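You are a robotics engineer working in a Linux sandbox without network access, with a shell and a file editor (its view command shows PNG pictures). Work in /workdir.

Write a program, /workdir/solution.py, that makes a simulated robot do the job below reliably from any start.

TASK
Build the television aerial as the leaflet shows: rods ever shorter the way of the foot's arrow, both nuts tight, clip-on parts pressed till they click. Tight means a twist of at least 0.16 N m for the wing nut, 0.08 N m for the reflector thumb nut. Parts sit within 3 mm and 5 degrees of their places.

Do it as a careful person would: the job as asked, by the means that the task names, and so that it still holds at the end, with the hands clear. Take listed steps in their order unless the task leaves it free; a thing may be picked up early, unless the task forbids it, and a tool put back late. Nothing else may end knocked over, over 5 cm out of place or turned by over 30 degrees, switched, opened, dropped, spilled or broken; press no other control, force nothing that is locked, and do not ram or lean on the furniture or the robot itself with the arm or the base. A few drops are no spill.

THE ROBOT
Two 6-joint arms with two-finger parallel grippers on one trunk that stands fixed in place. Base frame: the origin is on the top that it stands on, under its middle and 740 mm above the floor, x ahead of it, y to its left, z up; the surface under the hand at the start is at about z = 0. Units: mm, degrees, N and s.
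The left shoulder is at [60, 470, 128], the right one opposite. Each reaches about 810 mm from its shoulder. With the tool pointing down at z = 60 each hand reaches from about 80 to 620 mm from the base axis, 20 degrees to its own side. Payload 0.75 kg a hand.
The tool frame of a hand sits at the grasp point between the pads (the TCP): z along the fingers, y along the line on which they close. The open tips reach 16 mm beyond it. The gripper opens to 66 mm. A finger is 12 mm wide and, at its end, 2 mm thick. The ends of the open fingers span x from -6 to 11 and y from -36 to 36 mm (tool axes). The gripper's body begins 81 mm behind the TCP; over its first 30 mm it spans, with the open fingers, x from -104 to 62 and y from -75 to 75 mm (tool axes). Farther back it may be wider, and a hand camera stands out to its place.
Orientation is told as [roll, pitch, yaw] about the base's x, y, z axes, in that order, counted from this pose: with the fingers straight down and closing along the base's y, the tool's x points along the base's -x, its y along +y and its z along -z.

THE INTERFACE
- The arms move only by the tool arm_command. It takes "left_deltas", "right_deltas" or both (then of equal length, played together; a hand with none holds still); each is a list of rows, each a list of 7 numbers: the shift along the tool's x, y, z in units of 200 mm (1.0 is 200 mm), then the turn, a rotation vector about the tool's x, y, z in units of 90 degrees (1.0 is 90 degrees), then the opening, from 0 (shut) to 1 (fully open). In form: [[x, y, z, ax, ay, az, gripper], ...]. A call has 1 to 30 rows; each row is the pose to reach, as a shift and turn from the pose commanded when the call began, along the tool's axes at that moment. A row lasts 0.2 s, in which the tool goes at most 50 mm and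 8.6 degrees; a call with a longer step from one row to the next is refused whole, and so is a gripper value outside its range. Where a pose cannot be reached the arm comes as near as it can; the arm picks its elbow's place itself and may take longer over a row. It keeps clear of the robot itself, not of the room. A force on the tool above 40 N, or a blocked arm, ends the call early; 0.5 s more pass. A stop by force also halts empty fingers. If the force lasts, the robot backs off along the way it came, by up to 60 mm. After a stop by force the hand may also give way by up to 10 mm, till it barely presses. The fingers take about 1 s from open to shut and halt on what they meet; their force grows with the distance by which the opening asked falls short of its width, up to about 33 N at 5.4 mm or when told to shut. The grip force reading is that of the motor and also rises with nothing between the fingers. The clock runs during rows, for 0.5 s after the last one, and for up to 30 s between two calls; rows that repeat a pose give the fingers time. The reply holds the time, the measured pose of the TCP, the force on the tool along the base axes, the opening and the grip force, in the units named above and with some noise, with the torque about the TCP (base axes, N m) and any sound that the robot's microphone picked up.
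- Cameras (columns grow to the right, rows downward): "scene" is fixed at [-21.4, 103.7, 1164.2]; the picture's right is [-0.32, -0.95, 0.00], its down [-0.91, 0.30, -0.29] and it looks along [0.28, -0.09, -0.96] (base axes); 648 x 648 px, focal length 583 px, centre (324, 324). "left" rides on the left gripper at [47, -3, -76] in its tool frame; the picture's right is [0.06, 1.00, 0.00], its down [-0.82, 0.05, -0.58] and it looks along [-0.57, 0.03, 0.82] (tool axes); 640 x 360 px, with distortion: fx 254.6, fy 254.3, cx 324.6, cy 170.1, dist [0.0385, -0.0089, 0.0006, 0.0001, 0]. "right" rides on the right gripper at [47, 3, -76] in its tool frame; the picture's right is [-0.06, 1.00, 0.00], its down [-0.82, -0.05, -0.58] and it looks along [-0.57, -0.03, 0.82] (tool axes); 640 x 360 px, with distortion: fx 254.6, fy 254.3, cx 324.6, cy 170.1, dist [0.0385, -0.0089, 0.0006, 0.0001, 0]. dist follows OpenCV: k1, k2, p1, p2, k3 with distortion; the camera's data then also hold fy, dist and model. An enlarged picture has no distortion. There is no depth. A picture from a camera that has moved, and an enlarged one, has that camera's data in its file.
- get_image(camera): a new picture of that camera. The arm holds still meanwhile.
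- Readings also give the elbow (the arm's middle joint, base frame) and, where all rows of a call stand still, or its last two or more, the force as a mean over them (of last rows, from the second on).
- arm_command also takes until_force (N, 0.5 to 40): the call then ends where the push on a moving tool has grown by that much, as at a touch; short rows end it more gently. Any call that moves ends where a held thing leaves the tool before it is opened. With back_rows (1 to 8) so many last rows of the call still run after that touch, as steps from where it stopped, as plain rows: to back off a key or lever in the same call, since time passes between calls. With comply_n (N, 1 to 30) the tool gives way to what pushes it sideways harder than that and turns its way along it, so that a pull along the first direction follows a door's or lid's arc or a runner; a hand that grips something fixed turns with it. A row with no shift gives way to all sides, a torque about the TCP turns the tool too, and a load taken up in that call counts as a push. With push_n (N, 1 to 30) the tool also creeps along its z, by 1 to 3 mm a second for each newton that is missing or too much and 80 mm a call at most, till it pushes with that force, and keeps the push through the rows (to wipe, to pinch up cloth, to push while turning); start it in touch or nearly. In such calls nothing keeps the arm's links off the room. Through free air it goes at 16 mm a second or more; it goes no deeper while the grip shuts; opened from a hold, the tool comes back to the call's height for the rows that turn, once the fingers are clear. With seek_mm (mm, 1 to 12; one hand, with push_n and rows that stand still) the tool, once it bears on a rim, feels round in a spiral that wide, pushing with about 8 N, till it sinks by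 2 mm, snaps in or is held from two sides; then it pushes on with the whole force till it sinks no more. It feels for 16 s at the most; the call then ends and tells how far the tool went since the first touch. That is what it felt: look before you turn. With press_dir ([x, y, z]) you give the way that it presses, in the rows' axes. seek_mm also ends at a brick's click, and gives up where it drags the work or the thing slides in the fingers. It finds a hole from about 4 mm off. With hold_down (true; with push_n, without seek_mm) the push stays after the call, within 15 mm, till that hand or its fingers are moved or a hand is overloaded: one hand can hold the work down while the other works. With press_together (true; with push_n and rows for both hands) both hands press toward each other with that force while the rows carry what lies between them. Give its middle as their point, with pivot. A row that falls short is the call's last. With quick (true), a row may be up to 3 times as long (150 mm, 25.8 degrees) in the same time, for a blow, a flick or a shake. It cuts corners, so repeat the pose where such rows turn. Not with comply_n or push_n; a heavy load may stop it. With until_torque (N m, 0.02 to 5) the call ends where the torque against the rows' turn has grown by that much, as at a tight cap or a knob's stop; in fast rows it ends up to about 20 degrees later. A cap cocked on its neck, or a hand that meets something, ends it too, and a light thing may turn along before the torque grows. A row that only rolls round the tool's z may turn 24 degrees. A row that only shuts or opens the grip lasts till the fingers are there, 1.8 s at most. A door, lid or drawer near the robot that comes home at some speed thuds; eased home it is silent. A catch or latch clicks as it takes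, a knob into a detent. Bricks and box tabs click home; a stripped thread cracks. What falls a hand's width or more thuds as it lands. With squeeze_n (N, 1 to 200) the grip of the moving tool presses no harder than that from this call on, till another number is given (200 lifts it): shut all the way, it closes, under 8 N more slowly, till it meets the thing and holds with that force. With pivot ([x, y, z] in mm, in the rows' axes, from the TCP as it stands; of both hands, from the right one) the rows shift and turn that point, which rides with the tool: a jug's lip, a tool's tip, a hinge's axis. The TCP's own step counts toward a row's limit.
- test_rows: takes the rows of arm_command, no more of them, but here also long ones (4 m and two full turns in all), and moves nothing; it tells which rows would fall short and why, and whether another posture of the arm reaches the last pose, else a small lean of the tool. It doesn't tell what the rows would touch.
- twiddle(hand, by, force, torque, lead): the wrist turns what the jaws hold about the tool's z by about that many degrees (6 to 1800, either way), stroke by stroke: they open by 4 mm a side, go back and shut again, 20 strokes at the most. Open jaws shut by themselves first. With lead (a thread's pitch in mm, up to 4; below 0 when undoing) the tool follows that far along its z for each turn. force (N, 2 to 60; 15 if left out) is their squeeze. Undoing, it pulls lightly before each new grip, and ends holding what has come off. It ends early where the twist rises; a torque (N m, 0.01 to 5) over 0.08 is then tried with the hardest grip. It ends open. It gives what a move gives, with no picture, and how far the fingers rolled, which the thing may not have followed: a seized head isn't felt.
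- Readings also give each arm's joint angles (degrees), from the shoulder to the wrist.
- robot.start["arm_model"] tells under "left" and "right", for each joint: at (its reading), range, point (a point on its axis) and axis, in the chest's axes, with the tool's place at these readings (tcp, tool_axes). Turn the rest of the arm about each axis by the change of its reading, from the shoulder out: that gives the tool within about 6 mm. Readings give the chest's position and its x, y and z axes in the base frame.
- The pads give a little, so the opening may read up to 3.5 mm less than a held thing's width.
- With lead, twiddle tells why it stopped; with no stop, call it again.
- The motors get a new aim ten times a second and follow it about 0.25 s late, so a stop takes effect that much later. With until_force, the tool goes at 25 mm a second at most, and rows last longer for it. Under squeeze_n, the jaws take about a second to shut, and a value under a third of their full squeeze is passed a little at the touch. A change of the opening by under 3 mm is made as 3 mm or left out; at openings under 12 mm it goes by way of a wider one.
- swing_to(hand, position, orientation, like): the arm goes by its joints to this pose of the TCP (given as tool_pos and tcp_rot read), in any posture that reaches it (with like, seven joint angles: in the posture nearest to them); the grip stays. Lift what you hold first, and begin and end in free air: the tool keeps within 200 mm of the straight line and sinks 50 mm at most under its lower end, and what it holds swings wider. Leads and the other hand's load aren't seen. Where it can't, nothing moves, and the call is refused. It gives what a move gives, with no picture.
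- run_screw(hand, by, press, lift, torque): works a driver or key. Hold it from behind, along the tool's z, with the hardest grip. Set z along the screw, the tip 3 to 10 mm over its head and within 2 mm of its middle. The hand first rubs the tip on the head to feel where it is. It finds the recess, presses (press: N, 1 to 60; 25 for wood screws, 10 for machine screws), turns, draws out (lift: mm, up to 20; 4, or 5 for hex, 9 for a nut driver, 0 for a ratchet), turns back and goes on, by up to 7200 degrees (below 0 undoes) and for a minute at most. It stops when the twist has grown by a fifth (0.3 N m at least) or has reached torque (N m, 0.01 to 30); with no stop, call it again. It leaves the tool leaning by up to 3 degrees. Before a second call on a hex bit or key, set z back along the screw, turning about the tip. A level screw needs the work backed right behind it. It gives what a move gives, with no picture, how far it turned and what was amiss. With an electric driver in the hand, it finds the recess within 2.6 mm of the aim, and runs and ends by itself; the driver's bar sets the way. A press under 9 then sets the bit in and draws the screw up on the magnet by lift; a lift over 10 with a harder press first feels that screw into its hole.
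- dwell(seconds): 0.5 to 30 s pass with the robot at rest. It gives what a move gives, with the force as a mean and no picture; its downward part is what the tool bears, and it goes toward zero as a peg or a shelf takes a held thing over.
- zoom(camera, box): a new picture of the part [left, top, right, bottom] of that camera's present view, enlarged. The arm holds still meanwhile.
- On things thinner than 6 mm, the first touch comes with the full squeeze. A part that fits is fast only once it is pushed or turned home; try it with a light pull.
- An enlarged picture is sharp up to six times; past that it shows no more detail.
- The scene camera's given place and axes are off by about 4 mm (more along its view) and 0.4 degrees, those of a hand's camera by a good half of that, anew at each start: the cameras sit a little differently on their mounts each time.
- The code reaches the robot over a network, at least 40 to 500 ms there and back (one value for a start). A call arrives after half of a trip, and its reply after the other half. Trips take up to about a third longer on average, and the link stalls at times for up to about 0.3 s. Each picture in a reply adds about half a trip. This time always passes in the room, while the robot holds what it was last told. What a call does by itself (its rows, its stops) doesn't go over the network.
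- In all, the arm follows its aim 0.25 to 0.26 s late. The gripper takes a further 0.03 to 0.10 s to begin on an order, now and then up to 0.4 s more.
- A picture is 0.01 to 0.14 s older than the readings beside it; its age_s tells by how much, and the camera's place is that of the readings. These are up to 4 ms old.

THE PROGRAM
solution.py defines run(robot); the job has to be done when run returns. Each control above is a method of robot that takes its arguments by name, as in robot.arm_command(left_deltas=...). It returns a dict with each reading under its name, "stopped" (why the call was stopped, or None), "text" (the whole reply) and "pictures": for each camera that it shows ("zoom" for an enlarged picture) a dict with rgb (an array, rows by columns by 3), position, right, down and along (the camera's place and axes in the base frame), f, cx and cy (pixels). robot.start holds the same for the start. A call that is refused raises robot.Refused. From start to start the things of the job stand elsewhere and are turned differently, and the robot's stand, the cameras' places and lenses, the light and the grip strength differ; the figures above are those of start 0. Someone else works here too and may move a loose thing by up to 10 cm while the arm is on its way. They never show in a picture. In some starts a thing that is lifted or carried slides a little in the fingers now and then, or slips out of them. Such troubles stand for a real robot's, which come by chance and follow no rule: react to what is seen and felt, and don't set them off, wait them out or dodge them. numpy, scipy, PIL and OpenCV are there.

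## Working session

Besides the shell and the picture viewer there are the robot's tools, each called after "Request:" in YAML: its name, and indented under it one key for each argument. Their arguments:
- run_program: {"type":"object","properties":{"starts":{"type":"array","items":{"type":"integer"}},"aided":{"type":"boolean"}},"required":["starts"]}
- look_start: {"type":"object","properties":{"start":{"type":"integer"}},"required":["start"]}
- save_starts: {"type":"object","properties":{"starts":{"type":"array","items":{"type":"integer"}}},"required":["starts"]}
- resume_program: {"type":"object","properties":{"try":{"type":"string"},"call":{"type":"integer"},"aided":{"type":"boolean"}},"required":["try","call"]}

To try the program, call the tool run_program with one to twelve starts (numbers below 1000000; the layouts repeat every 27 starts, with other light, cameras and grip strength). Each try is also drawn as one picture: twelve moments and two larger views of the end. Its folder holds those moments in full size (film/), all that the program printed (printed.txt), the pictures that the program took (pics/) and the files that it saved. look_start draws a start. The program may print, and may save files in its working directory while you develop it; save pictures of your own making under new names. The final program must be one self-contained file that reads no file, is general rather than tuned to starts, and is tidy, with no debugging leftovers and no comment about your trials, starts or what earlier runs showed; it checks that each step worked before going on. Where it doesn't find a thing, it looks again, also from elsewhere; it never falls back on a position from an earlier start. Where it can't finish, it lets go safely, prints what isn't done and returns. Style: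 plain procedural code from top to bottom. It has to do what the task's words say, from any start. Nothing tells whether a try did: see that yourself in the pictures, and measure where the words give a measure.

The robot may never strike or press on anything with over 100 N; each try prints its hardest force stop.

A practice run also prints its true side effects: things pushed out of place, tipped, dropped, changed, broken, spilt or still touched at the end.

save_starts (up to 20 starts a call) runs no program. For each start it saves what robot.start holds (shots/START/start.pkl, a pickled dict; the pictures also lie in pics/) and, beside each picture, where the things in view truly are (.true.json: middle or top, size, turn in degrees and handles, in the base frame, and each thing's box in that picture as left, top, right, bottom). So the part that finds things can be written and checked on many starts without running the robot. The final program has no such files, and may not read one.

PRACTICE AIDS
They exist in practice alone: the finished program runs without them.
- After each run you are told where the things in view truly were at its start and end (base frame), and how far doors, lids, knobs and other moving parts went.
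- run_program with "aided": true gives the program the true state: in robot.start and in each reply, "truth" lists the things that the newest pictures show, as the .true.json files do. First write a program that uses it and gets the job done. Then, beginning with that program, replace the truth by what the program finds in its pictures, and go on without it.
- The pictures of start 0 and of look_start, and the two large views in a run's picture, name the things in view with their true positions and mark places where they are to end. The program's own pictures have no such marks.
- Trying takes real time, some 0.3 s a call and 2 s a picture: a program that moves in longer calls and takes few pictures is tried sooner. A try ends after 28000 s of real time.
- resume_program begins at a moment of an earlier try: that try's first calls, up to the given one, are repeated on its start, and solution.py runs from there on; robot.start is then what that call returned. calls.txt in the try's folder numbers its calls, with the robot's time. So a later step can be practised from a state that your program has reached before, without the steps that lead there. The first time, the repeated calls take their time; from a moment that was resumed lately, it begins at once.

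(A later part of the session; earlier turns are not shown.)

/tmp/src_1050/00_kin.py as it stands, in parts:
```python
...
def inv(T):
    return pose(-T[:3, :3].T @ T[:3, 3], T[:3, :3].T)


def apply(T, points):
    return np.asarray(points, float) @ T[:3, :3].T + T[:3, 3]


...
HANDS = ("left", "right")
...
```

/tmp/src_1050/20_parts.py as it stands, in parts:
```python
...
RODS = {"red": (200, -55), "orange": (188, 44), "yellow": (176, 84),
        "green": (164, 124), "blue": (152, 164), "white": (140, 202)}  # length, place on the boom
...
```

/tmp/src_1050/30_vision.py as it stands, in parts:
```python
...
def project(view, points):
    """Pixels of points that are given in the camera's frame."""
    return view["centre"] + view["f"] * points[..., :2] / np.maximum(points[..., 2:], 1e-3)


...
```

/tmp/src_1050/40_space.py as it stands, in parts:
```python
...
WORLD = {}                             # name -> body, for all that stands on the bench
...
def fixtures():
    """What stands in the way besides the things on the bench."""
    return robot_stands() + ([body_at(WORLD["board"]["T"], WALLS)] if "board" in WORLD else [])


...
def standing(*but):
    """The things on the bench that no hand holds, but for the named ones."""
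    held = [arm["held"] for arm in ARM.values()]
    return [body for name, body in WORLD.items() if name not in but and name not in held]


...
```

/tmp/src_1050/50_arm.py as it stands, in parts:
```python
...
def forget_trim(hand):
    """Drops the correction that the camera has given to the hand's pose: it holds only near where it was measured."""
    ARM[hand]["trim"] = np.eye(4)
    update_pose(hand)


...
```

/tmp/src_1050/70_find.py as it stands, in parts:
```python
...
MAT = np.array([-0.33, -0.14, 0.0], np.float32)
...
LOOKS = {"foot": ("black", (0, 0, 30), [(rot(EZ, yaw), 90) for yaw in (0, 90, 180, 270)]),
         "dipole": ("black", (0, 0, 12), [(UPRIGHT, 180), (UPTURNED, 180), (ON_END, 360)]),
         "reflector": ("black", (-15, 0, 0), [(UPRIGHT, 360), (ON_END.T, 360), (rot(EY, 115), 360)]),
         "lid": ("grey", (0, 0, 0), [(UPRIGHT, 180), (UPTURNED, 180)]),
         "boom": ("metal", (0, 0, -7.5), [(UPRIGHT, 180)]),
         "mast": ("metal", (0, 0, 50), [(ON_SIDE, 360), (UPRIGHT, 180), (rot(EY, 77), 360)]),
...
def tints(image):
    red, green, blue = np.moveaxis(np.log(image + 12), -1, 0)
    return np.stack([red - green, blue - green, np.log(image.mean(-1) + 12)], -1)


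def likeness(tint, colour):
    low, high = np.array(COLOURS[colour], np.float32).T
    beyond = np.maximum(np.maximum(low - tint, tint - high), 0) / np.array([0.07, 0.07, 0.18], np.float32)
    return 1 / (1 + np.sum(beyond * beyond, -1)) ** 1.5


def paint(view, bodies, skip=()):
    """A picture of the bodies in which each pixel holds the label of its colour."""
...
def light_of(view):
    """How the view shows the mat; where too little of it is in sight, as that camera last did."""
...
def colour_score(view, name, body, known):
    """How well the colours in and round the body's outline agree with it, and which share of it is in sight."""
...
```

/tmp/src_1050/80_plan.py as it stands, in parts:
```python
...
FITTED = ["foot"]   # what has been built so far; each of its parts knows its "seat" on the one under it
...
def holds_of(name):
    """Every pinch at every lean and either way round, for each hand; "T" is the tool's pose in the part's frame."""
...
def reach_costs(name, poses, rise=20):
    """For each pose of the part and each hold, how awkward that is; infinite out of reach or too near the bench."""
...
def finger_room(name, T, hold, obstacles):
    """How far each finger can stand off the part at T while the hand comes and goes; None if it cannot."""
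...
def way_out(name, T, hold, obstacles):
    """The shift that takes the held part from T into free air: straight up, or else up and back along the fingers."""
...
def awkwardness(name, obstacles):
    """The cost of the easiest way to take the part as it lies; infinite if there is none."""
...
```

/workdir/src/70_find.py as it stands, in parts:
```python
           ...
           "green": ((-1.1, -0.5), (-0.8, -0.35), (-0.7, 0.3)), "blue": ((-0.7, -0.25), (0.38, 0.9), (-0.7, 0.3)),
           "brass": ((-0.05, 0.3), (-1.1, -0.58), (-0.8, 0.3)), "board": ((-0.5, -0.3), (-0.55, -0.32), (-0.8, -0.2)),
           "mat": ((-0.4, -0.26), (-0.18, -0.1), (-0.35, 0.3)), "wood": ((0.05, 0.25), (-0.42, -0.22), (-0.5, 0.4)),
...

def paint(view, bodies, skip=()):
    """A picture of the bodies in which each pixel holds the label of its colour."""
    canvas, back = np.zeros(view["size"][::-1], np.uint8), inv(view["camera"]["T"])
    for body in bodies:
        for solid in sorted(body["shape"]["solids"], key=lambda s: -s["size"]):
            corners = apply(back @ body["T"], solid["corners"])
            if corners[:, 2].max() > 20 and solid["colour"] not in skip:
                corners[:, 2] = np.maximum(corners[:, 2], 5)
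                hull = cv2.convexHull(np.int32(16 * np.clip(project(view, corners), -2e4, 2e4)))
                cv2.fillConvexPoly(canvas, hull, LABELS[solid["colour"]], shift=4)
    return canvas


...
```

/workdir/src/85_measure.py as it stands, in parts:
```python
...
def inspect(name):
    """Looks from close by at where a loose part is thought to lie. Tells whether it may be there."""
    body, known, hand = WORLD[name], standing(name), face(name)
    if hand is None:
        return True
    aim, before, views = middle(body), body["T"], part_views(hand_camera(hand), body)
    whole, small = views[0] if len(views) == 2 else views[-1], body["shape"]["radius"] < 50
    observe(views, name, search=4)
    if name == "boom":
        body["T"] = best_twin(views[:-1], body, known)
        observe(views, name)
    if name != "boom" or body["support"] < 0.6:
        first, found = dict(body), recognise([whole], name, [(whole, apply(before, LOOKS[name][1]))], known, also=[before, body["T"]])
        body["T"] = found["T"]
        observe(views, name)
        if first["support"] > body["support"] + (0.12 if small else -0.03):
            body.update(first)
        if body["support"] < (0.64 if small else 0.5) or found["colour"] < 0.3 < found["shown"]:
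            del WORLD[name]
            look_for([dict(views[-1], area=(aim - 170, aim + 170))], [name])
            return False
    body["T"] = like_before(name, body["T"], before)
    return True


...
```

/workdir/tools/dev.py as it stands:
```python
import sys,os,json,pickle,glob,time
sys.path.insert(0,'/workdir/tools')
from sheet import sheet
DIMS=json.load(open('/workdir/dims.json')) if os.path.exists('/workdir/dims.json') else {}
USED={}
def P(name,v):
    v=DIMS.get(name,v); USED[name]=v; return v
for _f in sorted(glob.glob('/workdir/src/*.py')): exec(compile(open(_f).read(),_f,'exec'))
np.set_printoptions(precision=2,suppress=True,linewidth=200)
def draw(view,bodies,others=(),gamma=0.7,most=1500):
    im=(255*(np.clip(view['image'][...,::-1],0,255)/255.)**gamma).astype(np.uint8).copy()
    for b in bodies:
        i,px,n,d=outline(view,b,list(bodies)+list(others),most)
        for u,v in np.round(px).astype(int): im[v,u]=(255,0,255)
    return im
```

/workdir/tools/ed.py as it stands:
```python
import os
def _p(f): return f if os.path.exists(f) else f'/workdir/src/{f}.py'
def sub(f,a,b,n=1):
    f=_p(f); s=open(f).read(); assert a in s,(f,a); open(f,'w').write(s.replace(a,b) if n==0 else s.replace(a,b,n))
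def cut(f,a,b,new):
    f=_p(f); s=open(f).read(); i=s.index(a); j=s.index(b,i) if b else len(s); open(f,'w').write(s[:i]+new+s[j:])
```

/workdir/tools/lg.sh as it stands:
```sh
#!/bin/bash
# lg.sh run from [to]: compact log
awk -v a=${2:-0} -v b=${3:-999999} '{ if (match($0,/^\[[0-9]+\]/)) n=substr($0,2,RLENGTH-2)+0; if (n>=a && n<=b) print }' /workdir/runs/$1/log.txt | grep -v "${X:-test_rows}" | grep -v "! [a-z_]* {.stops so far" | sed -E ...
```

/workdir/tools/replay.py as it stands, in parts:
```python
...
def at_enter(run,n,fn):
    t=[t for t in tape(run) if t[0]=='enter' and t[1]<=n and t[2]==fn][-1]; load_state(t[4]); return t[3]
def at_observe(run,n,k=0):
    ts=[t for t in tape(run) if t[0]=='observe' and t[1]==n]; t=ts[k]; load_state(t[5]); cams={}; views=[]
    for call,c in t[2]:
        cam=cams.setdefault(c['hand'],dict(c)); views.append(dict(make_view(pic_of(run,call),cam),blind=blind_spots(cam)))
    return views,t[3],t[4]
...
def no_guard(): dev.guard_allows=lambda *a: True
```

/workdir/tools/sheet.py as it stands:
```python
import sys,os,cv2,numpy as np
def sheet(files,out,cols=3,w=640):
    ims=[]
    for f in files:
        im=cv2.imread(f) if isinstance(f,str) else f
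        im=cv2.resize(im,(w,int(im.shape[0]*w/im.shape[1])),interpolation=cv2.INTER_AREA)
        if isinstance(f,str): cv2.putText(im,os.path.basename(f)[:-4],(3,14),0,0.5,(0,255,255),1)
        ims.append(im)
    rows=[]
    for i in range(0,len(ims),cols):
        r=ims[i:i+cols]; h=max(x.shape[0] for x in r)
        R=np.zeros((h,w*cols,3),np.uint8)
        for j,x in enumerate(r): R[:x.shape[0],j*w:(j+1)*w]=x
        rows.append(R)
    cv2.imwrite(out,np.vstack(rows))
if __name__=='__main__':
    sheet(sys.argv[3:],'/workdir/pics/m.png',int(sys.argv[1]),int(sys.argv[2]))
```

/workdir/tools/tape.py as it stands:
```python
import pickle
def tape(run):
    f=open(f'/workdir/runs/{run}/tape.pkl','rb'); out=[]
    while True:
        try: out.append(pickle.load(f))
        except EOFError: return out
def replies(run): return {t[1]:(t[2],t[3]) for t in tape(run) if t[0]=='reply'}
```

```bash
cd /workdir; for s in 31 33 44; do echo == $s; W=200 tools/lg.sh 043_start$s 0 1200 | grep -n "thumb nut" | grep -v "boom:" | head -40; done
```

```text
== 31
188:[477] > do_step thumb nut 0
189:[477] > inspect thumb nut
190:[482] observe Q0.90 right d[-0.66 1.25 -1.05]/0.4 thumb nut:0.90x340 moved [0.36 0.59 1.67]/2.1
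191:[482] recognise thumb nut {'score': 0.89, 'support': 0.95, 'colour': 0.2, 'shown': 1.0} off [0.7 2.6]
192:[482] observe Q0.90 right d[0.09 0.38 0.31]/0.0 thumb nut:0.90x340 moved [0.58 1.19 1.33]/0.5
194:[482] > inspect thumb nut
195:[484] observe Q0.94 right d[-0.07 -0.01 -0.09]/0.0 thumb nut:0.94x350 moved [0.3 0.47 1.09]/1.8
196:[484] recognise thumb nut {'score': 0.9, 'support': 0.94, 'colour': 0.2, 'shown': 1.0} off [0.4 4.1]
197:[484] observe Q0.94 right d[0.04 0.03 0.04]/0.0 thumb nut:0.94x350 moved [0.48 0.83 1.11]/2.1
199:[484] > search thumb nut
203:[574] > found_on_aerial thumb nut
206:[585] SEAT thumb nut True [-32.47 0.66 -1.7 ] [3.17 9.2 0.25] 0.60
208:[585] > plan thumb nut True
209:[804] < do_step TROUBLE there is no way to take the thumb nut
210:[804] FAILED thumb nut there is no way to take the thumb nut
212:[804] > do_step thumb nut 1
215:[816] > plan thumb nut True
216:[1022] < do_step TROUBLE there is no way to take the thumb nut
217:[1022] FAILED thumb nut there is no way to take the thumb nut
219:[1022] > do_step thumb nut 2
222:[1031] > plan thumb nut True
== 33
205:[541] > do_step thumb nut 0
206:[541] > inspect thumb nut
207:[546] observe Q0.93 right d[-0.53 2.04 -0.7 ]/0.6 thumb nut:0.93x348 moved [ 1.11 -0.51 0.18]/15.2
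208:[546] recognise thumb nut {'score': 0.95, 'support': 0.97, 'colour': 0.25, 'shown': 1.0} off [ 4.3 22. ]
209:[546] observe Q0.90 right d[-0.55 -0.61 -1.3 ]/0.1 thumb nut:0.90x328 moved [0.36 0.28 0.25]/1.0
211:[546] > inspect thumb nut
212:[550] observe Q0.96 right d[ 0.52 0.38 -0.26]/0.2 thumb nut:0.96x328 moved [-0.09 -0.17 0.18]/2.4
213:[550] recognise thumb nut {'score': 0.93, 'support': 0.97, 'colour': 0.25, 'shown': 1.0} off [0.4 4.8]
214:[550] observe Q0.95 right d[ 0.03 -0.03 -0.04]/0.0 thumb nut:0.95x328 moved [0.13 0.12 0.18]/1.4
216:[550] > search thumb nut
219:[642] > found_on_aerial thumb nut
222:[651] SEAT thumb nut True [-36.45 -0.69 -3.5 ] [-2.46 2.44 -0.05] 0.72
224:[651] > plan thumb nut True
225:[829] < do_step TROUBLE there is no way to take the thumb nut
226:[829] FAILED thumb nut there is no way to take the thumb nut
228:[829] > do_step thumb nut 1
231:[843] > plan thumb nut True
232:[1024] < do_step TROUBLE there is no way to take the thumb nut
233:[1024] FAILED thumb nut there is no way to take the thumb nut
235:[1024] > do_step thumb nut 2
238:[1032] > plan thumb nut True
== 44
228:[625] > do_step thumb nut 0
229:[625] > inspect thumb nut
230:[630] observe Q0.94 right d[-1.12 -0.29 -1.01]/0.2 thumb nut:0.94x320 moved [-0.79 -0.53 -0.58]/1.6
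231:[630] recognise thumb nut {'score': 0.92, 'support': 0.92, 'colour': 0.27, 'shown': 1.0} off [1.4 4.6]
232:[630] observe Q0.94 right d[0.01 0.01 0.04]/0.0 thumb nut:0.94x320 moved [0.12 0.09 0.17]/0.9
234:[630] > inspect thumb nut
235:[632] observe Q0.94 right d[ 0.05 -0.06 0.01]/0.0 thumb nut:0.94x328 moved [-0.05 -0.11 0.18]/0.5
236:[632] recognise thumb nut {'score': 0.93, 'support': 0.95, 'colour': 0.27, 'shown': 1.0} off [0.3 0.5]
237:[632] observe Q0.93 right d[0. 0.03 0.02]/0.0 thumb nut:0.93x320 moved [0.04 0.19 0.18]/0.7
239:[632] > search thumb nut
243:[693] > inspect thumb nut
244:[698] observe Q0.25 25/23/23/25 left d[ 0.44 -0.05 -0.6 ]/0.2 thumb nut:0.25x460 moved [-0.24 0.48 -0.27]/2.8
245:[698] recognise thumb nut {'score': 0.46, 'support': 0.27, 'colour': 0.28, 'shown': 1.0} off [ 20.4 143.7]
246:[698] observe Q0.32 29/32/31/33 left d[ 0.07 -0.16 1.11]/0.1 thumb nut:0.32x360 moved [-1.01 1.07 0.05]/3.1
248:[698] > search thumb nut
252:[785] > found_on_aerial thumb nut
255:[798] SEAT thumb nut True [-29.15 1.4 -0.98] [-3.36 6.64 -0.19] 0.48
257:[798] < do_step TROUBLE the thumb nut is not to be found
258:[798] FAILED thumb nut the thumb nut is not to be found
260:[798] > do_step thumb nut 1
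263:[807] > inspect thumb nut
264:[812] observe Q0.87 right d[-0.6 -0.41 0.04]/0.5 thumb nut:0.87x350 moved [-0.59 -0. 0.21]/0.9
265:[812] recognise thumb nut {'score': 0.87, 'support': 0.96, 'colour': 0.15, 'shown': 1.0} off [0.9 1.6]
266:[812] observe Q0.87 right d[-0.07 -0.03 -0.04]/0.0 thumb nut:0.87x350 moved [ 0.18 -0.16 0.17]/0.7
268:[812] > search thumb nut
272:[868] > inspect thumb nut
273:[873] observe Q0.33 33/32/33/30 left d[ 0.7 -0.56 -0.41]/0.4 thumb nut:0.33x460 moved [ 0.97 -1.48 -0.22]/2.9
274:[873] recognise thumb nut {'score': 0.48, 'support': 0.24, 'colour': 0.46, 'shown': 1.0} off [ 18.9 178.8]
275:[873] observe Q0.39 23/29/20/39 left d[ 0.22 -0.08 0.48]/0.1 thumb nut:0.39x328 moved [-12.42 3.33 -0.02]/2.2
277:[873] > search thumb nut
281:[960] > found_on_aerial thumb nut
284:[974] SEAT thumb nut True [-6.3 6.44 -8.5 ] [ 0.34 -14.57 -0.04] 0.72
286:[974] > plan thumb nut True
287:[1119] < do_step TROUBLE there is no way to take the thumb nut
288:[1119] FAILED thumb nut there is no way to take the thumb nut
290:[1119] > do_step thumb nut 2
293:[1128] > plan thumb nut True
```

```bash
cd /workdir; grep -h "recognise thumb" runs/04[0-3]*/log.txt | sed -E "s/.*'support': ([0-9.]+), 'colour': ([-0-9.]+).*/\1 \2/" | awk '$1>0.7{printf "%s ",$2}'; echo; for n in "wing nut" cap balun lid clamp red white mast dipole; do echo -n "$n: "; grep -h "recognise $n" runs/04[2-3]*/log.txt | sed -E "s/.*'support': ([0-9.]+), 'colour': ([-0-9.]+).*/\1 \2/" | awk '$1>0.7{print $2}' | sort -n | head -8 | tr '\n' ' '; echo; done; python tools/sheet.py 2 800 runs/043_start31/o0482.jpg runs/043_start27/o0635.jpg runs/043_start27/o0571.jpg runs/043_start44/o0812.jpg
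```

```text
recognise recognise recognise recognise recognise recognise recognise recognise recognise recognise recognise recognise recognise recognise recognise recognise recognise recognise recognise recognise recognise recognise recognise recognise recognise 0.64 0.73 0.75 0.71 0.71 0.72 0.71 0.67 0.68 0.42 0.6 0.64 0.61 0.67 0.71 0.5 0.64 0.71 0.64 0.62 0.65 0.66 0.71 0.72 0.7 0.68 0.55 0.67 0.65 0.12 0.11 0.2 0.2 0.25 0.25 0.68 0.67 0.27 0.27 0.15 0.31 
wing nut: 0.0 0.01 0.02 0.02 0.02 0.56 0.57 0.58 
cap: 0.0 0.8 0.87 0.88 0.88 0.88 0.88 0.89 
balun: 0.0 0.34 0.4 0.5 0.51 0.52 0.57 0.63 
lid: 0.51 0.62 0.69 0.82 0.84 0.87 0.87 0.87 
clamp: 0.03 0.59 0.61 0.62 0.62 0.63 0.66 0.69 
red: 0.62 0.68 0.74 0.74 0.74 0.74 0.74 0.75 
white: 0.0 0.0 0.64 0.68 0.73 0.75 0.76 0.77 
mast: 0.55 0.56 0.57 0.59 0.6 0.61 0.62 0.62 
dipole: 0.0 0.0 0.8 0.82 0.85 0.87 0.87 0.87 
```

View /workdir/pics/m.png

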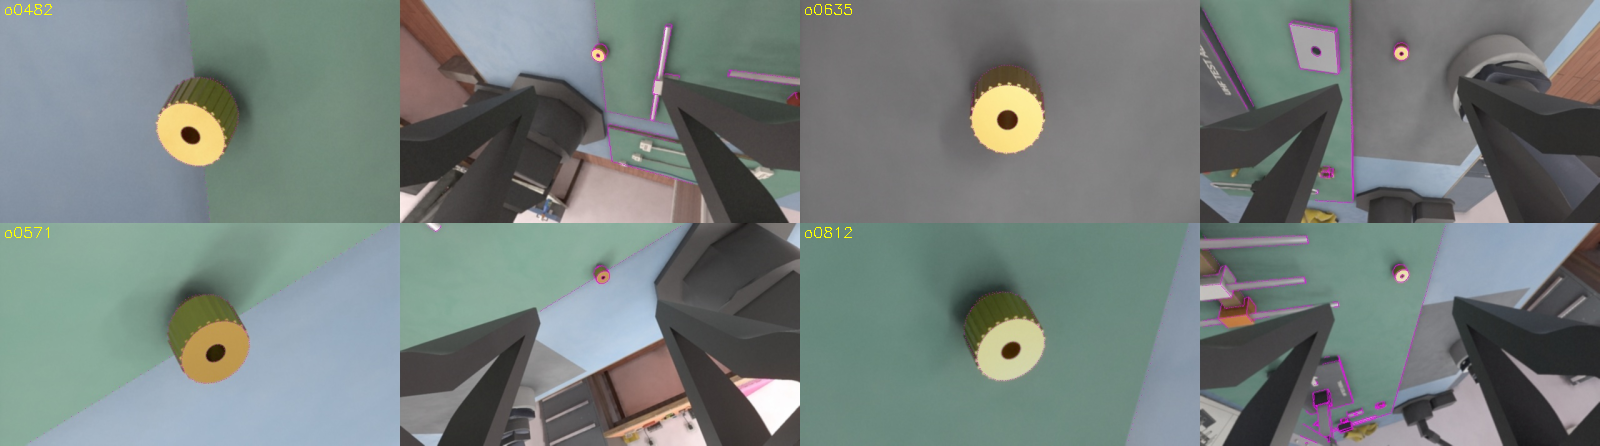

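```bash
cd /workdir; W=220 tools/lg.sh 043_start16 0 1440 | grep -E "put_aside|do_step|plan|FAILED|white" | grep -v "observe" | cut -c1-200 | tail -48; grep -h "recognise wing" runs/04[2-3]*/log.txt | grep "colour': 0.0" | head; grep -l "recognise wing.*colour': 0.0" runs/04[2-3]*/log.txt
```

```text
[463] < plan leg(right w14/26 at [ 384. -219. 20.] lean 20 up 1.0 out 40 q38 -> right w14/26 at [140. -15. 12.] lean 20 up 1.0 out 40 q33 last True)
[496] > plan reflector True
[496] < plan leg(left w14.6/27 at [361. 417. 20.] lean 60 up 1.0 out 40 q27 -> left w14.6/27 at [ 370. -133. 134.] lean 60 up 1.0 out 1 q18 last True)
[541] > do_step thumb nut 0
[546] > plan thumb nut True
[547] < plan leg(right w16.1/28 at [ 185. -396. 8.] lean 10 up 1.0 out 40 q13 -> right w16.1/28 at [ 369. -134. 136.] lean 10 up 1.0 out 1 q30 last True)
[752] > do_step dipole 0
[760] > plan dipole True
[760] < plan leg(left w44/56 at [361. 356. 20.] lean 0 up 1.0 out 40 q43 -> left w44/56 at [230. 0. 20.] lean 0 up 1.0 out 40 q34 last False)
[793] > plan dipole True
[793] < plan leg(right w38/50 at [228. 3. 20.] lean 0 up 1.0 out 40 q12 -> right w38/50 at [368. -82. 133.] lean 0 up 1.0 out 1 q36 last True)
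[839] > do_step balun 0
[844] > plan balun True
[844] < plan leg(left w9.4/21 at [520. 378. 5.] lean 30 up 1.0 out 40 q34 -> left w9.4/21 at [369. -84. 140.] lean 30 up 1.0 out 1 q21 last True)
[951] > do_step lid 0
[957] > plan lid True
[958] < plan leg(left w49.1/61 at [339. 265. 16.] lean 30 up 1.0 out 40 q17 -> left w49.1/61 at [369. -84. 159.] lean 30 up 1.0 out 1 q15 last True)
[994] > do_step cap 0
[999] > plan cap True
[999] < plan leg(left w16/28 at [499. 328. 8.] lean 30 up 1.0 out 40 q35 -> left w16/28 at [369. -84. 161.] lean 30 up 1.0 out 1 q18 last True)
[1058] > do_step red 0
[1065] > plan red True
[1065] < plan leg(right w14/26 at [ 384. -325. 20.] lean 1 up 1.0 out 40 q46 -> right w14/26 at [367. -19. 133.] lean 0 up 1.0 out 1 q20 last True)
[1108] > do_step orange 0
[1116] > plan orange True
[1117] < plan leg(left w14/26 at [138. -16. 12.] lean 0 up 1.0 out 40 q34 -> left w14/26 at [364. 80. 133.] lean 0 up 1.0 out 1 q32 last True)
[1160] > do_step yellow 0
[1166] > plan yellow True
[1168] < plan leg(right w14/26 at [ 384. -396. 20.] lean 0 up 1.0 out 40 q44 -> right w14/26 at [140. -15. 12.] lean 0 up 1.0 out 40 q33 last False)
[1195] > plan yellow True
[1196] < plan leg(left w14/26 at [138. -13. 12.] lean 0 up 1.0 out 40 q34 -> left w14/26 at [363. 121. 133.] lean 0 up 1.0 out 1 q38 last True)
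[1241] > do_step green 0
[1247] > plan green True
[1249] < plan leg(right w14/26 at [ 384. -290. 20.] lean 1 up 1.0 out 40 q48 -> right w14/26 at [140. -15. 12.] lean 0 up 1.0 out 40 q33 last False)
[1275] > plan green True
[1276] < plan leg(left w14/26 at [139. -15. 12.] lean 0 up 1.0 out 40 q34 -> left w14/26 at [364. 158. 133.] lean 0 up 1.0 out 1 q41 last True)
[1322] > do_step blue 0
[1328] > plan blue True
[1330] < plan leg(right w14/26 at [ 385. -360. 20.] lean 0 up 1.0 out 40 q45 -> right w14/26 at [140. -15. 12.] lean 0 up 1.0 out 40 q33 last False)
[1356] > plan blue True
[1357] < plan leg(left w14/26 at [139. -13. 12.] lean 0 up 1.0 out 40 q34 -> left w14/26 at [363. 198. 133.] lean 0 up 1.0 out 1 q43 last True)
[1402] > do_step white 0
[1402] > inspect white
[1408] recognise white {'score': 1.1, 'support': 0.81, 'colour': 0.8, 'shown': 1.0} off [0.5 1.3]
[1408] > plan white True
[1435] < do_step TROUBLE there is no way to take the white
[1435] FAILED white there is no way to take the white
[1435] > do_step white 1
[1314]   recognise wing nut {'score': 0.69, 'support': 0.84, 'colour': 0.0, 'shown': 0.0} off [ 5.5 38. ]
[255]   recognise wing nut {'score': 0.77, 'support': 0.94, 'colour': 0.02, 'shown': 1.0} off [0.9 1.3]
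[258]   recognise wing nut {'score': 0.77, 'support': 0.92, 'colour': 0.01, 'shown': 1.0} off [0.2 2.5]
[547]   recognise wing nut {'score': 0.78, 'support': 0.96, 'colour': 0.02, 'shown': 1.0} off [0.7 1.6]
[550]   recognise wing nut {'score': 0.77, 'support': 0.93, 'colour': 0.02, 'shown': 1.0} off [0.2 2.7]
runs/042_start10/log.txt
runs/042_start6/log.txt
```

View /workdir/runs/043_start16/film.png

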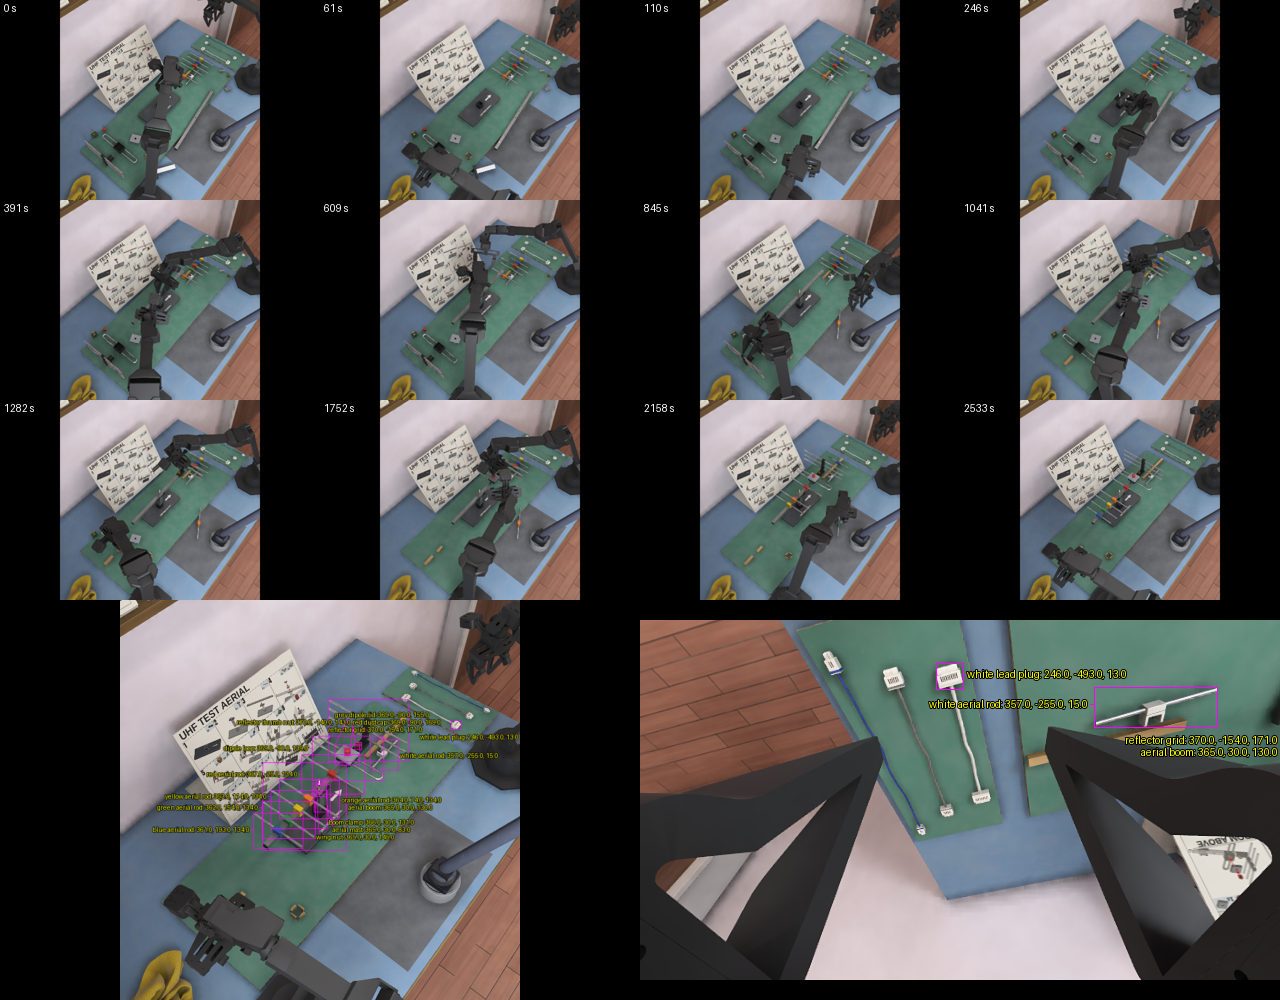

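```bash
cd /workdir; cat > /tmp/t2.py <<'E'
import sys; sys.path.insert(0,'/workdir/tools')
from replay import *
for run,n,name in (("043_start31",482,"thumb nut"),("043_start27",635,"thumb nut"),("043_start27",571,"thumb nut"),("043_start44",812,"thumb nut"),("043_start44",630,"thumb nut"),("043_start33",546,"thumb nut"),("042_start6",255,"wing nut"),("042_start6",547,"wing nut")):
    try: views,loose,s=at_observe(run,n,1)
    except Exception as e: print(run,n,e); continue
    v=views[0]; b=WORLD[name]
    m=cv2.erode(paint(v,[b]),np.ones((9,9)))>0
    t=tints(v["image"][m])-light_of(v)+MAT
    br=t[:,2]>np.median(t[:,2])
    print(run,n,"bright",np.median(t[br],0),"dark",np.median(t[t[:,2]<np.percentile(t[:,2],20)],0), "rgb",np.median(v["image"][m][br],0), "like",likeness(t,LOOKS[name][0]).mean().round(2), colour_score(v,name,b,standing(name)))
E
python /tmp/t2.py; python tools/sheet.py 1 1280 runs/042_start6/o0255.jpg runs/042_start6/o0547.jpg
```

```text
043_start31 482 bright [ 0.04 -0.68  0.59] dark [-0.16 -0.87 -0.79] rgb [245.42 202.82  98.03] like 0.2 (np.float64(0.19526719598486872), np.float64(1.0))
043_start27 635 bright [-0.24 -0.75  0.78] dark [-0.08 -0.67 -0.66] rgb [252.86 224.97 118.04] like 0.14 (np.float64(0.12041856545684489), np.float64(1.0))
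043_start27 571 bright [ 0.25 -0.82 -0.08] dark [-0.13 -0.84 -0.77] rgb [169.44 123.1   48.15] like 0.68 (np.float64(0.6451183873501736), np.float64(1.0))
043_start44 812 bright [-0.02 -0.4   0.59] dark [-0.14 -0.9  -0.92] rgb [195.95 195.11 131.54] like 0.16 (np.float64(0.14671861538202455), np.float64(1.0))
043_start44 630 bright [ 0.17 -0.7   0.53] dark [-0.13 -0.83 -0.76] rgb [192.56 158.73  75.72] like 0.28 (np.float64(0.2688959782666499), np.float64(1.0))
043_start33 546 bright [ 0.13 -0.69  0.59] dark [-0.13 -0.87 -0.81] rgb [254.8  227.24 110.39] like 0.27 (np.float64(0.25402434822356346), np.float64(1.0))
042_start6 255 bright [-0.1  -0.36 -0.04] dark [-0.32 -0.2  -0.25] rgb [156.32 144.42 136.26] like 0.03 (np.float64(0.01520841067721104), np.float64(1.0))
042_start6 547 bright [-0.1  -0.36 -0.04] dark [-0.32 -0.2  -0.25] rgb [160.8  148.46 140.2 ] like 0.03 (np.float64(0.01500724417532252), np.float64(1.0))
```

```bash
cd /workdir; python - <<'E'
import sys; sys.path.insert(0,'tools')
from ed import *
sub('70_find','"brass": ((-0.05, 0.3), (-1.1, -0.58), (-0.8, 0.3))','"brass": ((-0.15, 0.3), (-1.1, -0.56), (-0.9, 0.8))')
sub('70_find','''def paint(view, bodies, skip=()):''','''def in_front(corners):
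    """The corners of what is left of a convex solid when all that is not well in front of the camera is cut off."""
    front, behind = corners[corners[:, 2] >= 20, None], corners[corners[:, 2] < 20]
    cuts = front + (behind - front) * (front[..., 2:] - 20) / (front - behind)[..., 2:]
    return np.vstack([front[:, 0], cuts.reshape(-1, 3)])


def paint(view, bodies, skip=()):''')
sub('70_find','''            corners = apply(back @ body["T"], solid["corners"])
            if corners[:, 2].max() > 20 and solid["colour"] not in skip:
                corners[:, 2] = np.maximum(corners[:, 2], 5)
                hull = cv2.convexHull(np.int32(16 * np.clip(project(view, corners), -2e4, 2e4)))''','''            corners = in_front(apply(back @ body["T"], solid["corners"]))
            if len(corners) and solid["colour"] not in skip:
                hull = cv2.convexHull(np.int32(16 * np.clip(project(view, corners), -3e4, 3e4)))''')
sub('85_measure','''        if body["support"] < (0.64 if small else 0.5) or found["colour"] < 0.3 < found["shown"]:''','''        wrong_colour = found["colour"] < 0.25 and found["shown"] > 0.3
        if body["support"] < (0.64 if small else 0.5) or wrong_colour and (name in RODS or body["support"] < 0.8):''')
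E
python /tmp/t2.py
cat > /tmp/t3.py <<'E'
import sys; sys.path.insert(0,'/workdir/tools')
from replay import *
no_guard()
at_enter("043_start16",1408,"plan")
for h in HANDS: forget_trim(h)
n="white"; print(WORLD[n]["T"].round(2)); print(inv(WORLD["board"]["T"])@WORLD[n]["T"])
T=WORLD[n]["T"]; costs=reach_costs(n,T[None])[0]; obs=standing(n)+fixtures()
obs2=[b for b in obs if not any(b is WORLD[k] for k in FITTED[1:])]
for i in np.argsort(costs)[:40]:
    if np.isfinite(costs[i]):
        h=holds_of(n)[i]; tool=T@h["T"]
        r=finger_room(n,T,h,obs); r2=finger_room(n,T,h,obs2)
        if r or r2: print(i,h["hand"],h["width"],costs[i].round(2),tool[:3,2],r,r and way_out(n,T,h,obs),r2,r2 and way_out(n,T,h,obs2))
print(awkwardness(n,obs),awkwardness(n,obs2), np.isfinite(costs).sum())
E
python /tmp/t3.py; X=zzz W=200 tools/lg.sh 043_start16 1408 1420
```

```text
043_start31 482 bright [ 0.09 -0.66  0.64] dark [-0.12 -0.85 -0.74] rgb [245.42 202.82  98.03] like 0.91 (np.float64(0.8409846702424606), np.float64(1.0))
043_start27 635 bright [-0.24 -0.75  0.78] dark [-0.08 -0.67 -0.66] rgb [252.86 224.97 118.04] like 0.5 (np.float64(0.4812535345554352), np.float64(1.0))
043_start27 571 bright [ 0.25 -0.82 -0.08] dark [-0.13 -0.84 -0.77] rgb [169.44 123.1   48.15] like 0.94 (np.float64(0.8915575413099198), np.float64(1.0))
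043_start44 812 bright [-0.02 -0.4   0.59] dark [-0.14 -0.9  -0.92] rgb [195.95 195.11 131.54] like 0.41 (np.float64(0.3624800947042975), np.float64(1.0))
043_start44 630 bright [ 0.16 -0.7   0.44] dark [-0.14 -0.84 -0.85] rgb [192.56 158.73  75.72] like 0.9 (np.float64(0.85750997160921), np.float64(1.0))
043_start33 546 bright [ 0.13 -0.69  0.59] dark [-0.13 -0.87 -0.81] rgb [254.8  227.24 110.39] like 0.95 (np.float64(0.8933817436199377), np.float64(1.0))
042_start6 255 bright [ 0.03 -0.12  0.1 ] dark [-0.19  0.05 -0.12] rgb [156.32 144.42 136.26] like 0.79 (np.float64(0.6452216884185528), np.float64(1.0))
042_start6 547 bright [-0.1  -0.36 -0.04] dark [-0.32 -0.2  -0.25] rgb [160.8  148.46 140.2 ] like 0.03 (np.float64(0.015007093831871047), np.float64(1.0))
[[   0.03    0.03   -1.    357.32]
 [   0.01   -1.     -0.03 -249.95]
 [  -1.     -0.01   -0.03   15.48]
 [   0.      0.      0.      1.  ]]
[[ -0.02   1.     0.03 284.78]
 [  0.03   0.03  -1.    18.34]
 [ -1.    -0.01  -0.03  15.31]
 [  0.     0.     0.     1.  ]]
783 right 21.9 0.06 [ 0.03  0.01 -1.  ] None None 6 [ 0.  0. 40.]
747 right 21.9 0.06 [ 0.03  0.01 -1.  ] None None 6 [ 0.  0. 40.]
675 right 21.9 0.06 [ 0.03  0.01 -1.  ] None None 6 [ 0.  0. 40.]
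711 right 21.9 0.06 [ 0.03  0.01 -1.  ] None None 6 [ 0.  0. 40.]
603 right 21.9 0.06 [ 0.03  0.01 -1.  ] None None 6 [ 0.  0. 40.]
639 right 21.9 0.06 [ 0.03  0.01 -1.  ] None None 6 [ 0.  0. 40.]
710 right 21.9 0.19 [-0.14  0.01 -0.99] None None 6 [ 0.  0. 40.]
674 right 21.9 0.19 [-0.14  0.01 -0.99] None None 6 [ 0.  0. 40.]
638 right 21.9 0.19 [-0.14  0.01 -0.99] None None 6 [ 0.  0. 40.]
602 right 21.9 0.19 [-0.14  0.01 -0.99] None None 6 [ 0.  0. 40.]
746 right 21.9 0.19 [-0.14  0.01 -0.99] None None 6 [ 0.  0. 40.]
782 right 21.9 0.19 [-0.14  0.01 -0.99] None None 6 [ 0.  0. 40.]
784 right 21.9 0.27 [ 0.2   0.02 -0.98] None None 6 [ 0.  0. 40.]
748 right 21.9 0.27 [ 0.2   0.02 -0.98] None None 6 [ 0.  0. 40.]
676 right 21.9 0.27 [ 0.2   0.02 -0.98] None None 6 [ 0.  0. 40.]
712 right 21.9 0.27 [ 0.2   0.02 -0.98] None None 6 [ 0.  0. 40.]
604 right 21.9 0.27 [ 0.2   0.02 -0.98] None None 6 [ 0.  0. 40.]
640 right 21.9 0.27 [ 0.2   0.02 -0.98] None None 6 [ 0.  0. 40.]
637 right 21.9 0.4 [-0.31  0.   -0.95] None None 6 [ 0.  0. 40.]
601 right 21.9 0.4 [-0.31  0.   -0.95] None None 6 [ 0.  0. 40.]
709 right 21.9 0.4 [-0.31  0.   -0.95] None None 6 [ 0.  0. 40.]
673 right 21.9 0.4 [-0.31  0.   -0.95] None None 6 [ 0.  0. 40.]
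745 right 21.9 0.4 [-0.31  0.   -0.95] None None 6 [ 0.  0. 40.]
781 right 21.9 0.4 [-0.31  0.   -0.95] None None 6 [ 0.  0. 40.]
713 right 21.9 0.48 [ 0.37  0.02 -0.93] None None 6 [ 0.  0. 40.]
749 right 21.9 0.48 [ 0.37  0.02 -0.93] None None 6 [ 0.  0. 40.]
785 right 21.9 0.48 [ 0.37  0.02 -0.93] None None 6 [ 0.  0. 40.]
641 right 21.9 0.48 [ 0.37  0.02 -0.93] None None 6 [ 0.  0. 40.]
677 right 21.9 0.48 [ 0.37  0.02 -0.93] None None 6 [ 0.  0. 40.]
605 right 21.9 0.48 [ 0.37  0.02 -0.93] None None 6 [ 0.  0. 40.]
780 right 21.9 0.61 [-0.47 -0.   -0.88] None None 6 [ 0.  0. 40.]
708 right 21.9 0.61 [-0.47 -0.   -0.88] None None 6 [ 0.  0. 40.]
636 right 21.9 0.61 [-0.47 -0.   -0.88] None None 6 [ 0.  0. 40.]
744 right 21.9 0.67 [-0.47 -0.   -0.88] None None 6 [ 0.  0. 40.]
672 right 21.9 0.68 [-0.47 -0.   -0.88] None None 6 [ 0.  0. 40.]
600 right 21.9 0.68 [-0.47 -0.   -0.88] None None 6 [ 0.  0. 40.]
786 right 21.9 0.69 [ 0.53  0.03 -0.85] None None 6 [ 0.  0. 40.]
606 right 21.9 0.69 [ 0.53  0.03 -0.85] None None 6 [ 0.  0. 40.]
750 right 21.9 0.69 [ 0.53  0.03 -0.85] None None 6 [ 0.  0. 40.]
714 right 21.9 0.69 [ 0.53  0.03 -0.85] None None 6 [ 0.  0. 40.]
inf 0.060194843896302086 56
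[1408] observe Q0.80 right d[0.01 0.23 0.17]/0.2 white:0.80x1500 moved [-0.11 -0.07 0.06]/2.6
[1408] recognise white {'score': 1.1, 'support': 0.81, 'colour': 0.8, 'shown': 1.0} off [0.5 1.3]
[1408] observe Q0.78 right d[ 0.03 -0. -0.1 ]/0.0 white:0.78x1500 moved [ 0.2 0.08 -0.26]/1.2
[1408] < inspect True
[1408] > plan white True
```

```bash
cd /workdir; W=210 tools/lg.sh 043_start14 770 850 | grep -v "settle" | head -50; echo; W=210 tools/lg.sh 043_start18 895 945 | grep -v settle | head -30
```

```text
[770] < turn_nut 0.23
[774] observe Q0.80 left d[0.92 0.6 0.19]/0.1 right d[ 0.51 0.03 -0.36]/0.2 reflector:0.91x1739 boom:0.81x689 mast:0.80x24 clamp:0.95x41 thumb nut:0.82x640 foot:0.85x750 moved [ 0.42 -0.14 -0.3 ]/2.0
[774] observe Q0.82 left d[ 0. -0.01 -0.01]/0.0 right d[-0. -0.01 -0.01]/0.0 reflector:0.91x1739 boom:0.81x689 mast:0.73x24 clamp:0.97x41 thumb nut:0.83x640 foot:0.85x751 moved [-0.04 0.01 0. ]/1.1
[774] SEAT thumb nut False [-0.18 -0.07 -0.24] [ 0.14 -0.01 -0. ] 0.83
[774] checkpoint thumb nut
[774] > do_step dipole 0
[775] > inspect dipole
[781] observe Q0.72 left d[ 0.2 -0.66 0.03]/0.2 dipole:0.72x2000 moved [-0.04 0.2 0.19]/0.8
[781] recognise dipole {'score': 1.18, 'support': 0.74, 'colour': 0.9, 'shown': 1.0} off [0.7 1.5]
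[781] observe Q0.71 left d[ 0.02 -0.03 0.04]/0.0 dipole:0.71x2000 moved [ 0.09 -0.2 -0.19]/0.9
[781] < inspect True
[781] > plan dipole True
[781] < plan leg(left w38/50 at [361. 249. 20.] lean 0 up 1.0 out 40 q50 -> left w38/50 at [230. 0. 20.] lean 0 up 1.0 out 40 q34 last False)
[781] > pick_up dipole left w38/50 at [361. 249. 20.] lean 0 up 1.0 out 40 q50
[787] observe Q0.90 left d[-0.54 -0.04 -0.29]/0.2 dipole:0.90x2000 moved [-0.43 -0.12 0.05]/0.4
[794] observe Q0.92 left d[ 0.19 0.16 -0.16]/0.1 dipole:0.92x862 
[794] grip [-0.88 -0.01 1.07] [ 0.23 -0.35 -0.02] width 36.8
[794] > put_down left left w38/50 at [230. 0. 20.] lean 0 up 1.0 out 40 q34
[798] > let_go left 50
[800] > inspect dipole
[808] observe Q0.72 left d[ 0.2 -0.24 0.31]/0.2 dipole:0.72x2000 moved [ 0.27 -0.81 0.05]/0.4
[808] recognise dipole {'score': 1.07, 'support': 0.67, 'colour': 0.92, 'shown': 1.0} off [0.6 0.7]
[808] observe Q0.72 left d[-0. -0. -0.01]/0.0 dipole:0.72x2000 moved [ 0.22 -0.16 -0.07]/0.6
[808] < inspect True
[808] > plan dipole True
[808] < plan leg(right w38/50 at [230. -1. 20.] lean 0 up 1.0 out 40 q14 -> right w38/50 at [ 367. -191. 133.] lean 0 up 1.0 out 1 q42 last True)
[808] > pick_up dipole right w38/50 at [230. -1. 20.] lean 0 up 1.0 out 40 q14
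[818] observe Q0.82 right d[0.5 1.03 1.9 ]/0.3 dipole:0.82x2000 moved [-0.02 0.39 0.05]/0.5
[822] < pick_up TROUBLE the dipole is not in the fingers
[822] < do_step TROUBLE the dipole is not in the fingers
[822] FAILED dipole the dipole is not in the fingers
[822] checkpoint fail1
[822] > let_go right 50
[824] > do_step dipole 1
[824] > take_stock
[836] AERIAL moved [2. 0.2] 0.16
[837] > inspect dipole
[844] observe Q0.09 6/9/6/9 right d[ 0.61 -0.86 1.68]/0.5 dipole:0.09x2000 moved [ 4.88 1.95 -0.04]/0.8
[844] recognise dipole {'score': 0.16, 'support': 0.12, 'colour': -0.02, 'shown': 1.0} off [4.2 6.2]
[844] observe Q0.11 9/10/9/11 right d[ 0.01 0.08 -0.15]/0.0 dipole:0.11x2000 moved [ 0.24 -3.2 1.32]/6.2
[844] < inspect False
[844] > inspect dipole
[850] observe Q0.73 right d[-1.99 1.98 1.65]/0.5 dipole:0.73x1894 moved [-0.54 0.24 0.3 ]/0.7
[850] recognise dipole {'score': 0.66, 'support': 0.71, 'colour': 0.0, 'shown': 0.0} off [0.4 0.5]
[850] observe Q0.73 right d[ 0. 0. -0.01]/0.0 dipole:0.73x1894 moved [-0.22 -0.05 0.38]/0.2
[850] < inspect True
[850] > plan dipole True
[850] < plan leg(right w38/50 at [267. -92. 20.] lean 0 up 1.0 out 40 q44 -> right w38/50 at [ 366. -191. 134.] lean 0 up 1.0 out 1 q42 last True)
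[850] > pick_up dipole right w38/50 at [267. -92. 20.] lean 0 up 1.0 out 40 q44

[895] observe Q0.76 left d[ 0.4 -0.03 -0.06]/0.3 right d[-0.23 -0.69 -0.22]/0.1 foot:0.75x428 dipole:0.83x1042 reflector:0.86x1001 lid:0.94x1216 boom:0.71x811 balun:0.66x200 clamp:0.87x257 thumb nut:0.91x292 ma
[895] grip [-0.5 0.14 5.23] [0.39 0.4 0.04] width 41.9
[895] offset lid [-0.43 -0.05 1.36] [-0.02 -0.33 -0.02]
[895] > press left lid
[896] press F [-1.2 1.9 9.3] z [362.7 53.8 160.2] w 41.9
[897] ! arm_command {'heard': 'snap'}
[897] press F [-0.7 1.4 16.2] z [362.9 54.1 159.1] w 41.9
[898] press F [ 4.3 -5. 10.3] z [362.8 53.9 158.9] w 41.9
[898] > let_go left 55.1
[904] observe Q0.77 left d[-0.64 -0.29 -0.08]/0.4 right d[-0.46 -0.3 0.08]/0.1 foot:0.92x535 dipole:0.81x999 reflector:0.81x1411 lid:0.97x1527 boom:0.81x927 balun:0.72x314 clamp:0.88x273 thumb nut:0.87x416 mast
[904] observe Q0.77 left d[ 0.02 -0.09 0.01]/0.0 right d[ 0.02 -0.11 0.02]/0.0 foot:0.93x534 dipole:0.80x1000 reflector:0.81x1412 lid:0.97x1527 boom:0.81x927 balun:0.72x314 clamp:0.88x273 thumb nut:0.87x416 mas
[904] SEAT lid False [0.07 0.06 0.23] [ 0.09 0.36 -0.09] 0.97
[904] checkpoint lid
[904] > do_step cap 0
[904] > inspect cap
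[909] observe Q0.84 left d[ 0.02 0.1 -1.05]/0.3 cap:0.84x436 moved [-0.38 0.01 0.25]/1.8
[909] recognise cap {'score': 1.17, 'support': 0.8, 'colour': 0.91, 'shown': 1.0} off [ 0.4 29. ]
[909] observe Q0.82 left d[-0.02 0.04 -0.02]/0.0 cap:0.82x444 moved [-0.04 -0. -0.05]/0.4
[909] < inspect True
[909] > plan cap True
[909] < plan leg(left w16/28 at [431. 210. 8.] lean 0 up 1.0 out 40 q39 -> left w16/28 at [363. 54. 160.] lean 0 up 1.0 out 1 q22 last True)
[909] > pick_up cap left w16/28 at [431. 210. 8.] lean 0 up 1.0 out 40 q39
[914] observe Q0.11 5/6/5/11 left d[-0.43 0.17 -0.62]/0.1 cap:0.11x314 moved [14.24 10.82 -0.05]/1.5
[914] < pick_up TROUBLE the cap does not lie as it did
[914] < do_step TROUBLE the cap does not lie as it did
[914] FAILED cap the cap does not lie as it did
[914] checkpoint fail1
[914] > do_step cap 1
[914] > take_stock
[926] AERIAL moved [0.7 0.4] 0.36
```

```bash
cd /workdir; W=150 tools/lg.sh 043_start16 855 951 | grep -E "offset|grip|SEAT|lower" | head -60; echo; W=210 tools/lg.sh 043_start44 250 345 | grep -v settle | head -40
```

```text
[855] grip [-1.46 0.04 1.37] [-0.39 -0.68 0.02] width 7.6
[864] > lower_into_place left 0 4.0
[868] grip [-1.32 0.11 1.23] [-1.47 -0.4 -2.41] width 7.6
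[872] grip [-1.31 0.11 1.23] [-1.55 -0.42 -2.5 ] width 7.6
[874] offset balun [-0.83 0.59 17.1 ] [-0.28 0.77 0.09]
[878] grip [-1.18 0.09 0.89] [-1.55 -0.87 -2.78] width 7.6
[878] offset balun [-0.76 0.69 17.49] [-0.44 1.06 0.44]
[880] offset balun [-0.3 -0.64 17.32] [-0.59 0.75 -0.31]
[884] grip [-1.19 0.13 0.9 ] [-1.96 -0.94 -3.17] width 7.6
[884] offset balun [-0.21 -0.81 17.38] [-0.83 0.85 0.3 ]
[886] offset balun [-0.78 -0.45 17.2 ] [-0.46 0.7 0.05]
[890] grip [-1.18 0.15 0.81] [-2.23 -1.33 -3.59] width 7.6
[890] offset balun [-0.95 -0.59 17.43] [-0.79 0.99 0.55]
[892] offset balun [-0.85 -0.51 17.4 ] [-0.52 1.02 -0.09]
[896] grip [-1.2 0.18 0.82] [-2.66 -1.42 -3.98] width 7.6
[896] offset balun [-0.74 -0.66 17.44] [-0.76 1.08 0.43]
[902] grip [-1.33 0.21 1.11] [-2.84 -0.75 -4.15] width 7.6
[904] offset balun [-1.7 0.61 17.08] [-0.43 0.95 -0.05]
[908] grip [-1.13 0.16 0.73] [-2.61 -0.84 -4.72] width 7.6
[908] offset balun [-1. 0.69 17.42] [-0.13 1.28 0.41]
[910] offset balun [-1.18 -0.01 17.4 ] [-0.28 0.76 0.01]
[914] grip [-1.14 0.17 0.79] [-2.63 -0.99 -4.75] width 7.6
[914] offset balun [-1.3 0.04 17.53] [-0.47 0.88 0.15]
[916] offset balun [-1.01 0.68 17.64] [-0.39 0.92 0. ]
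[920] grip [-1.17 0.17 0.8 ] [-2.73 -1. -4.81] width 7.6
[920] offset balun [-1.09 0.47 17.43] [-0.49 0.84 0.09]
[922] offset balun [-1.5 0.13 17.32] [-0.41 0.88 -0.06]
[926] grip [-1.14 0.18 0.74] [-2.83 -1.21 -4.92] width 7.6
[926] offset balun [-1.68 0.29 17.47] [-0.52 1.17 0.12]
[932] grip [-1.31 0.2 1.07] [-3.13 -0.48 -4.9 ] width 7.6
[934] offset balun [-1.21 -0.85 17.18] [-0.43 0.83 -0.22]
[938] grip [-1.18 0.2 0.77] [-3.15 -1.12 -5.14] width 7.6
[938] offset balun [-0.94 -0.97 17.51] [-0.81 1.52 0.12]
[940] offset balun [0.48 0.82 4.97] [ 0.23 -0.44 0.07]
[940] offset balun [0.48 0.82 4.97] [ 0.23 -0.44 0.07]
[941] offset balun [-0.08 0.52 0.47] [-0.2 0.25 0.11]
[945] grip [-1.11 0.15 0.64] [-2.63 -1.48 -4.13] width 7.6
[945] offset balun [0.37 0.54 0.82] [-0.22 0.83 -0.97]
[951] SEAT balun False [0.25 0.33 0.06] [-0.08 0.27 0.52] 0.77

[291] < plan leg(right w35.5/48 at [ 190. -358. 15.] lean 12 up 0.0 out 40 q14 -> right w35.5/48 at [200. 8. 15.] lean 11 up 0.0 out 40 q29 last False)
[291] > pick_up wing nut right w35.5/48 at [ 190. -358. 15.] lean 12 up 0.0 out 40 q14
[295] observe Q0.85 right d[0.46 0.9 0.25]/0.2 wing nut:0.85x436 moved [ 0.3 0.53 -0.64]/7.6
[295] < pick_up TROUBLE there is no room for the fingers at the wing nut
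[295] < do_step TROUBLE there is no room for the fingers at the wing nut
[295] FAILED wing nut there is no room for the fingers at the wing nut
[295] checkpoint fail1
[295] > do_step wing nut 1
[295] > take_stock
[306] AERIAL moved [0. 0.] 0.31
[306] > inspect wing nut
[311] observe Q0.77 right d[ 0.88 -0.12 0.9 ]/0.4 wing nut:0.77x544 moved [-0.37 0.33 0.14]/6.7
[311] recognise wing nut {'score': 1.11, 'support': 0.85, 'colour': 0.79, 'shown': 1.0} off [1. 6.9]
[311] observe Q0.78 right d[-0.01 -0. -0.04]/0.0 wing nut:0.78x544 moved [-0. 0.01 -0.01]/0.3
[311] < inspect True
[312] > plan wing nut True
```

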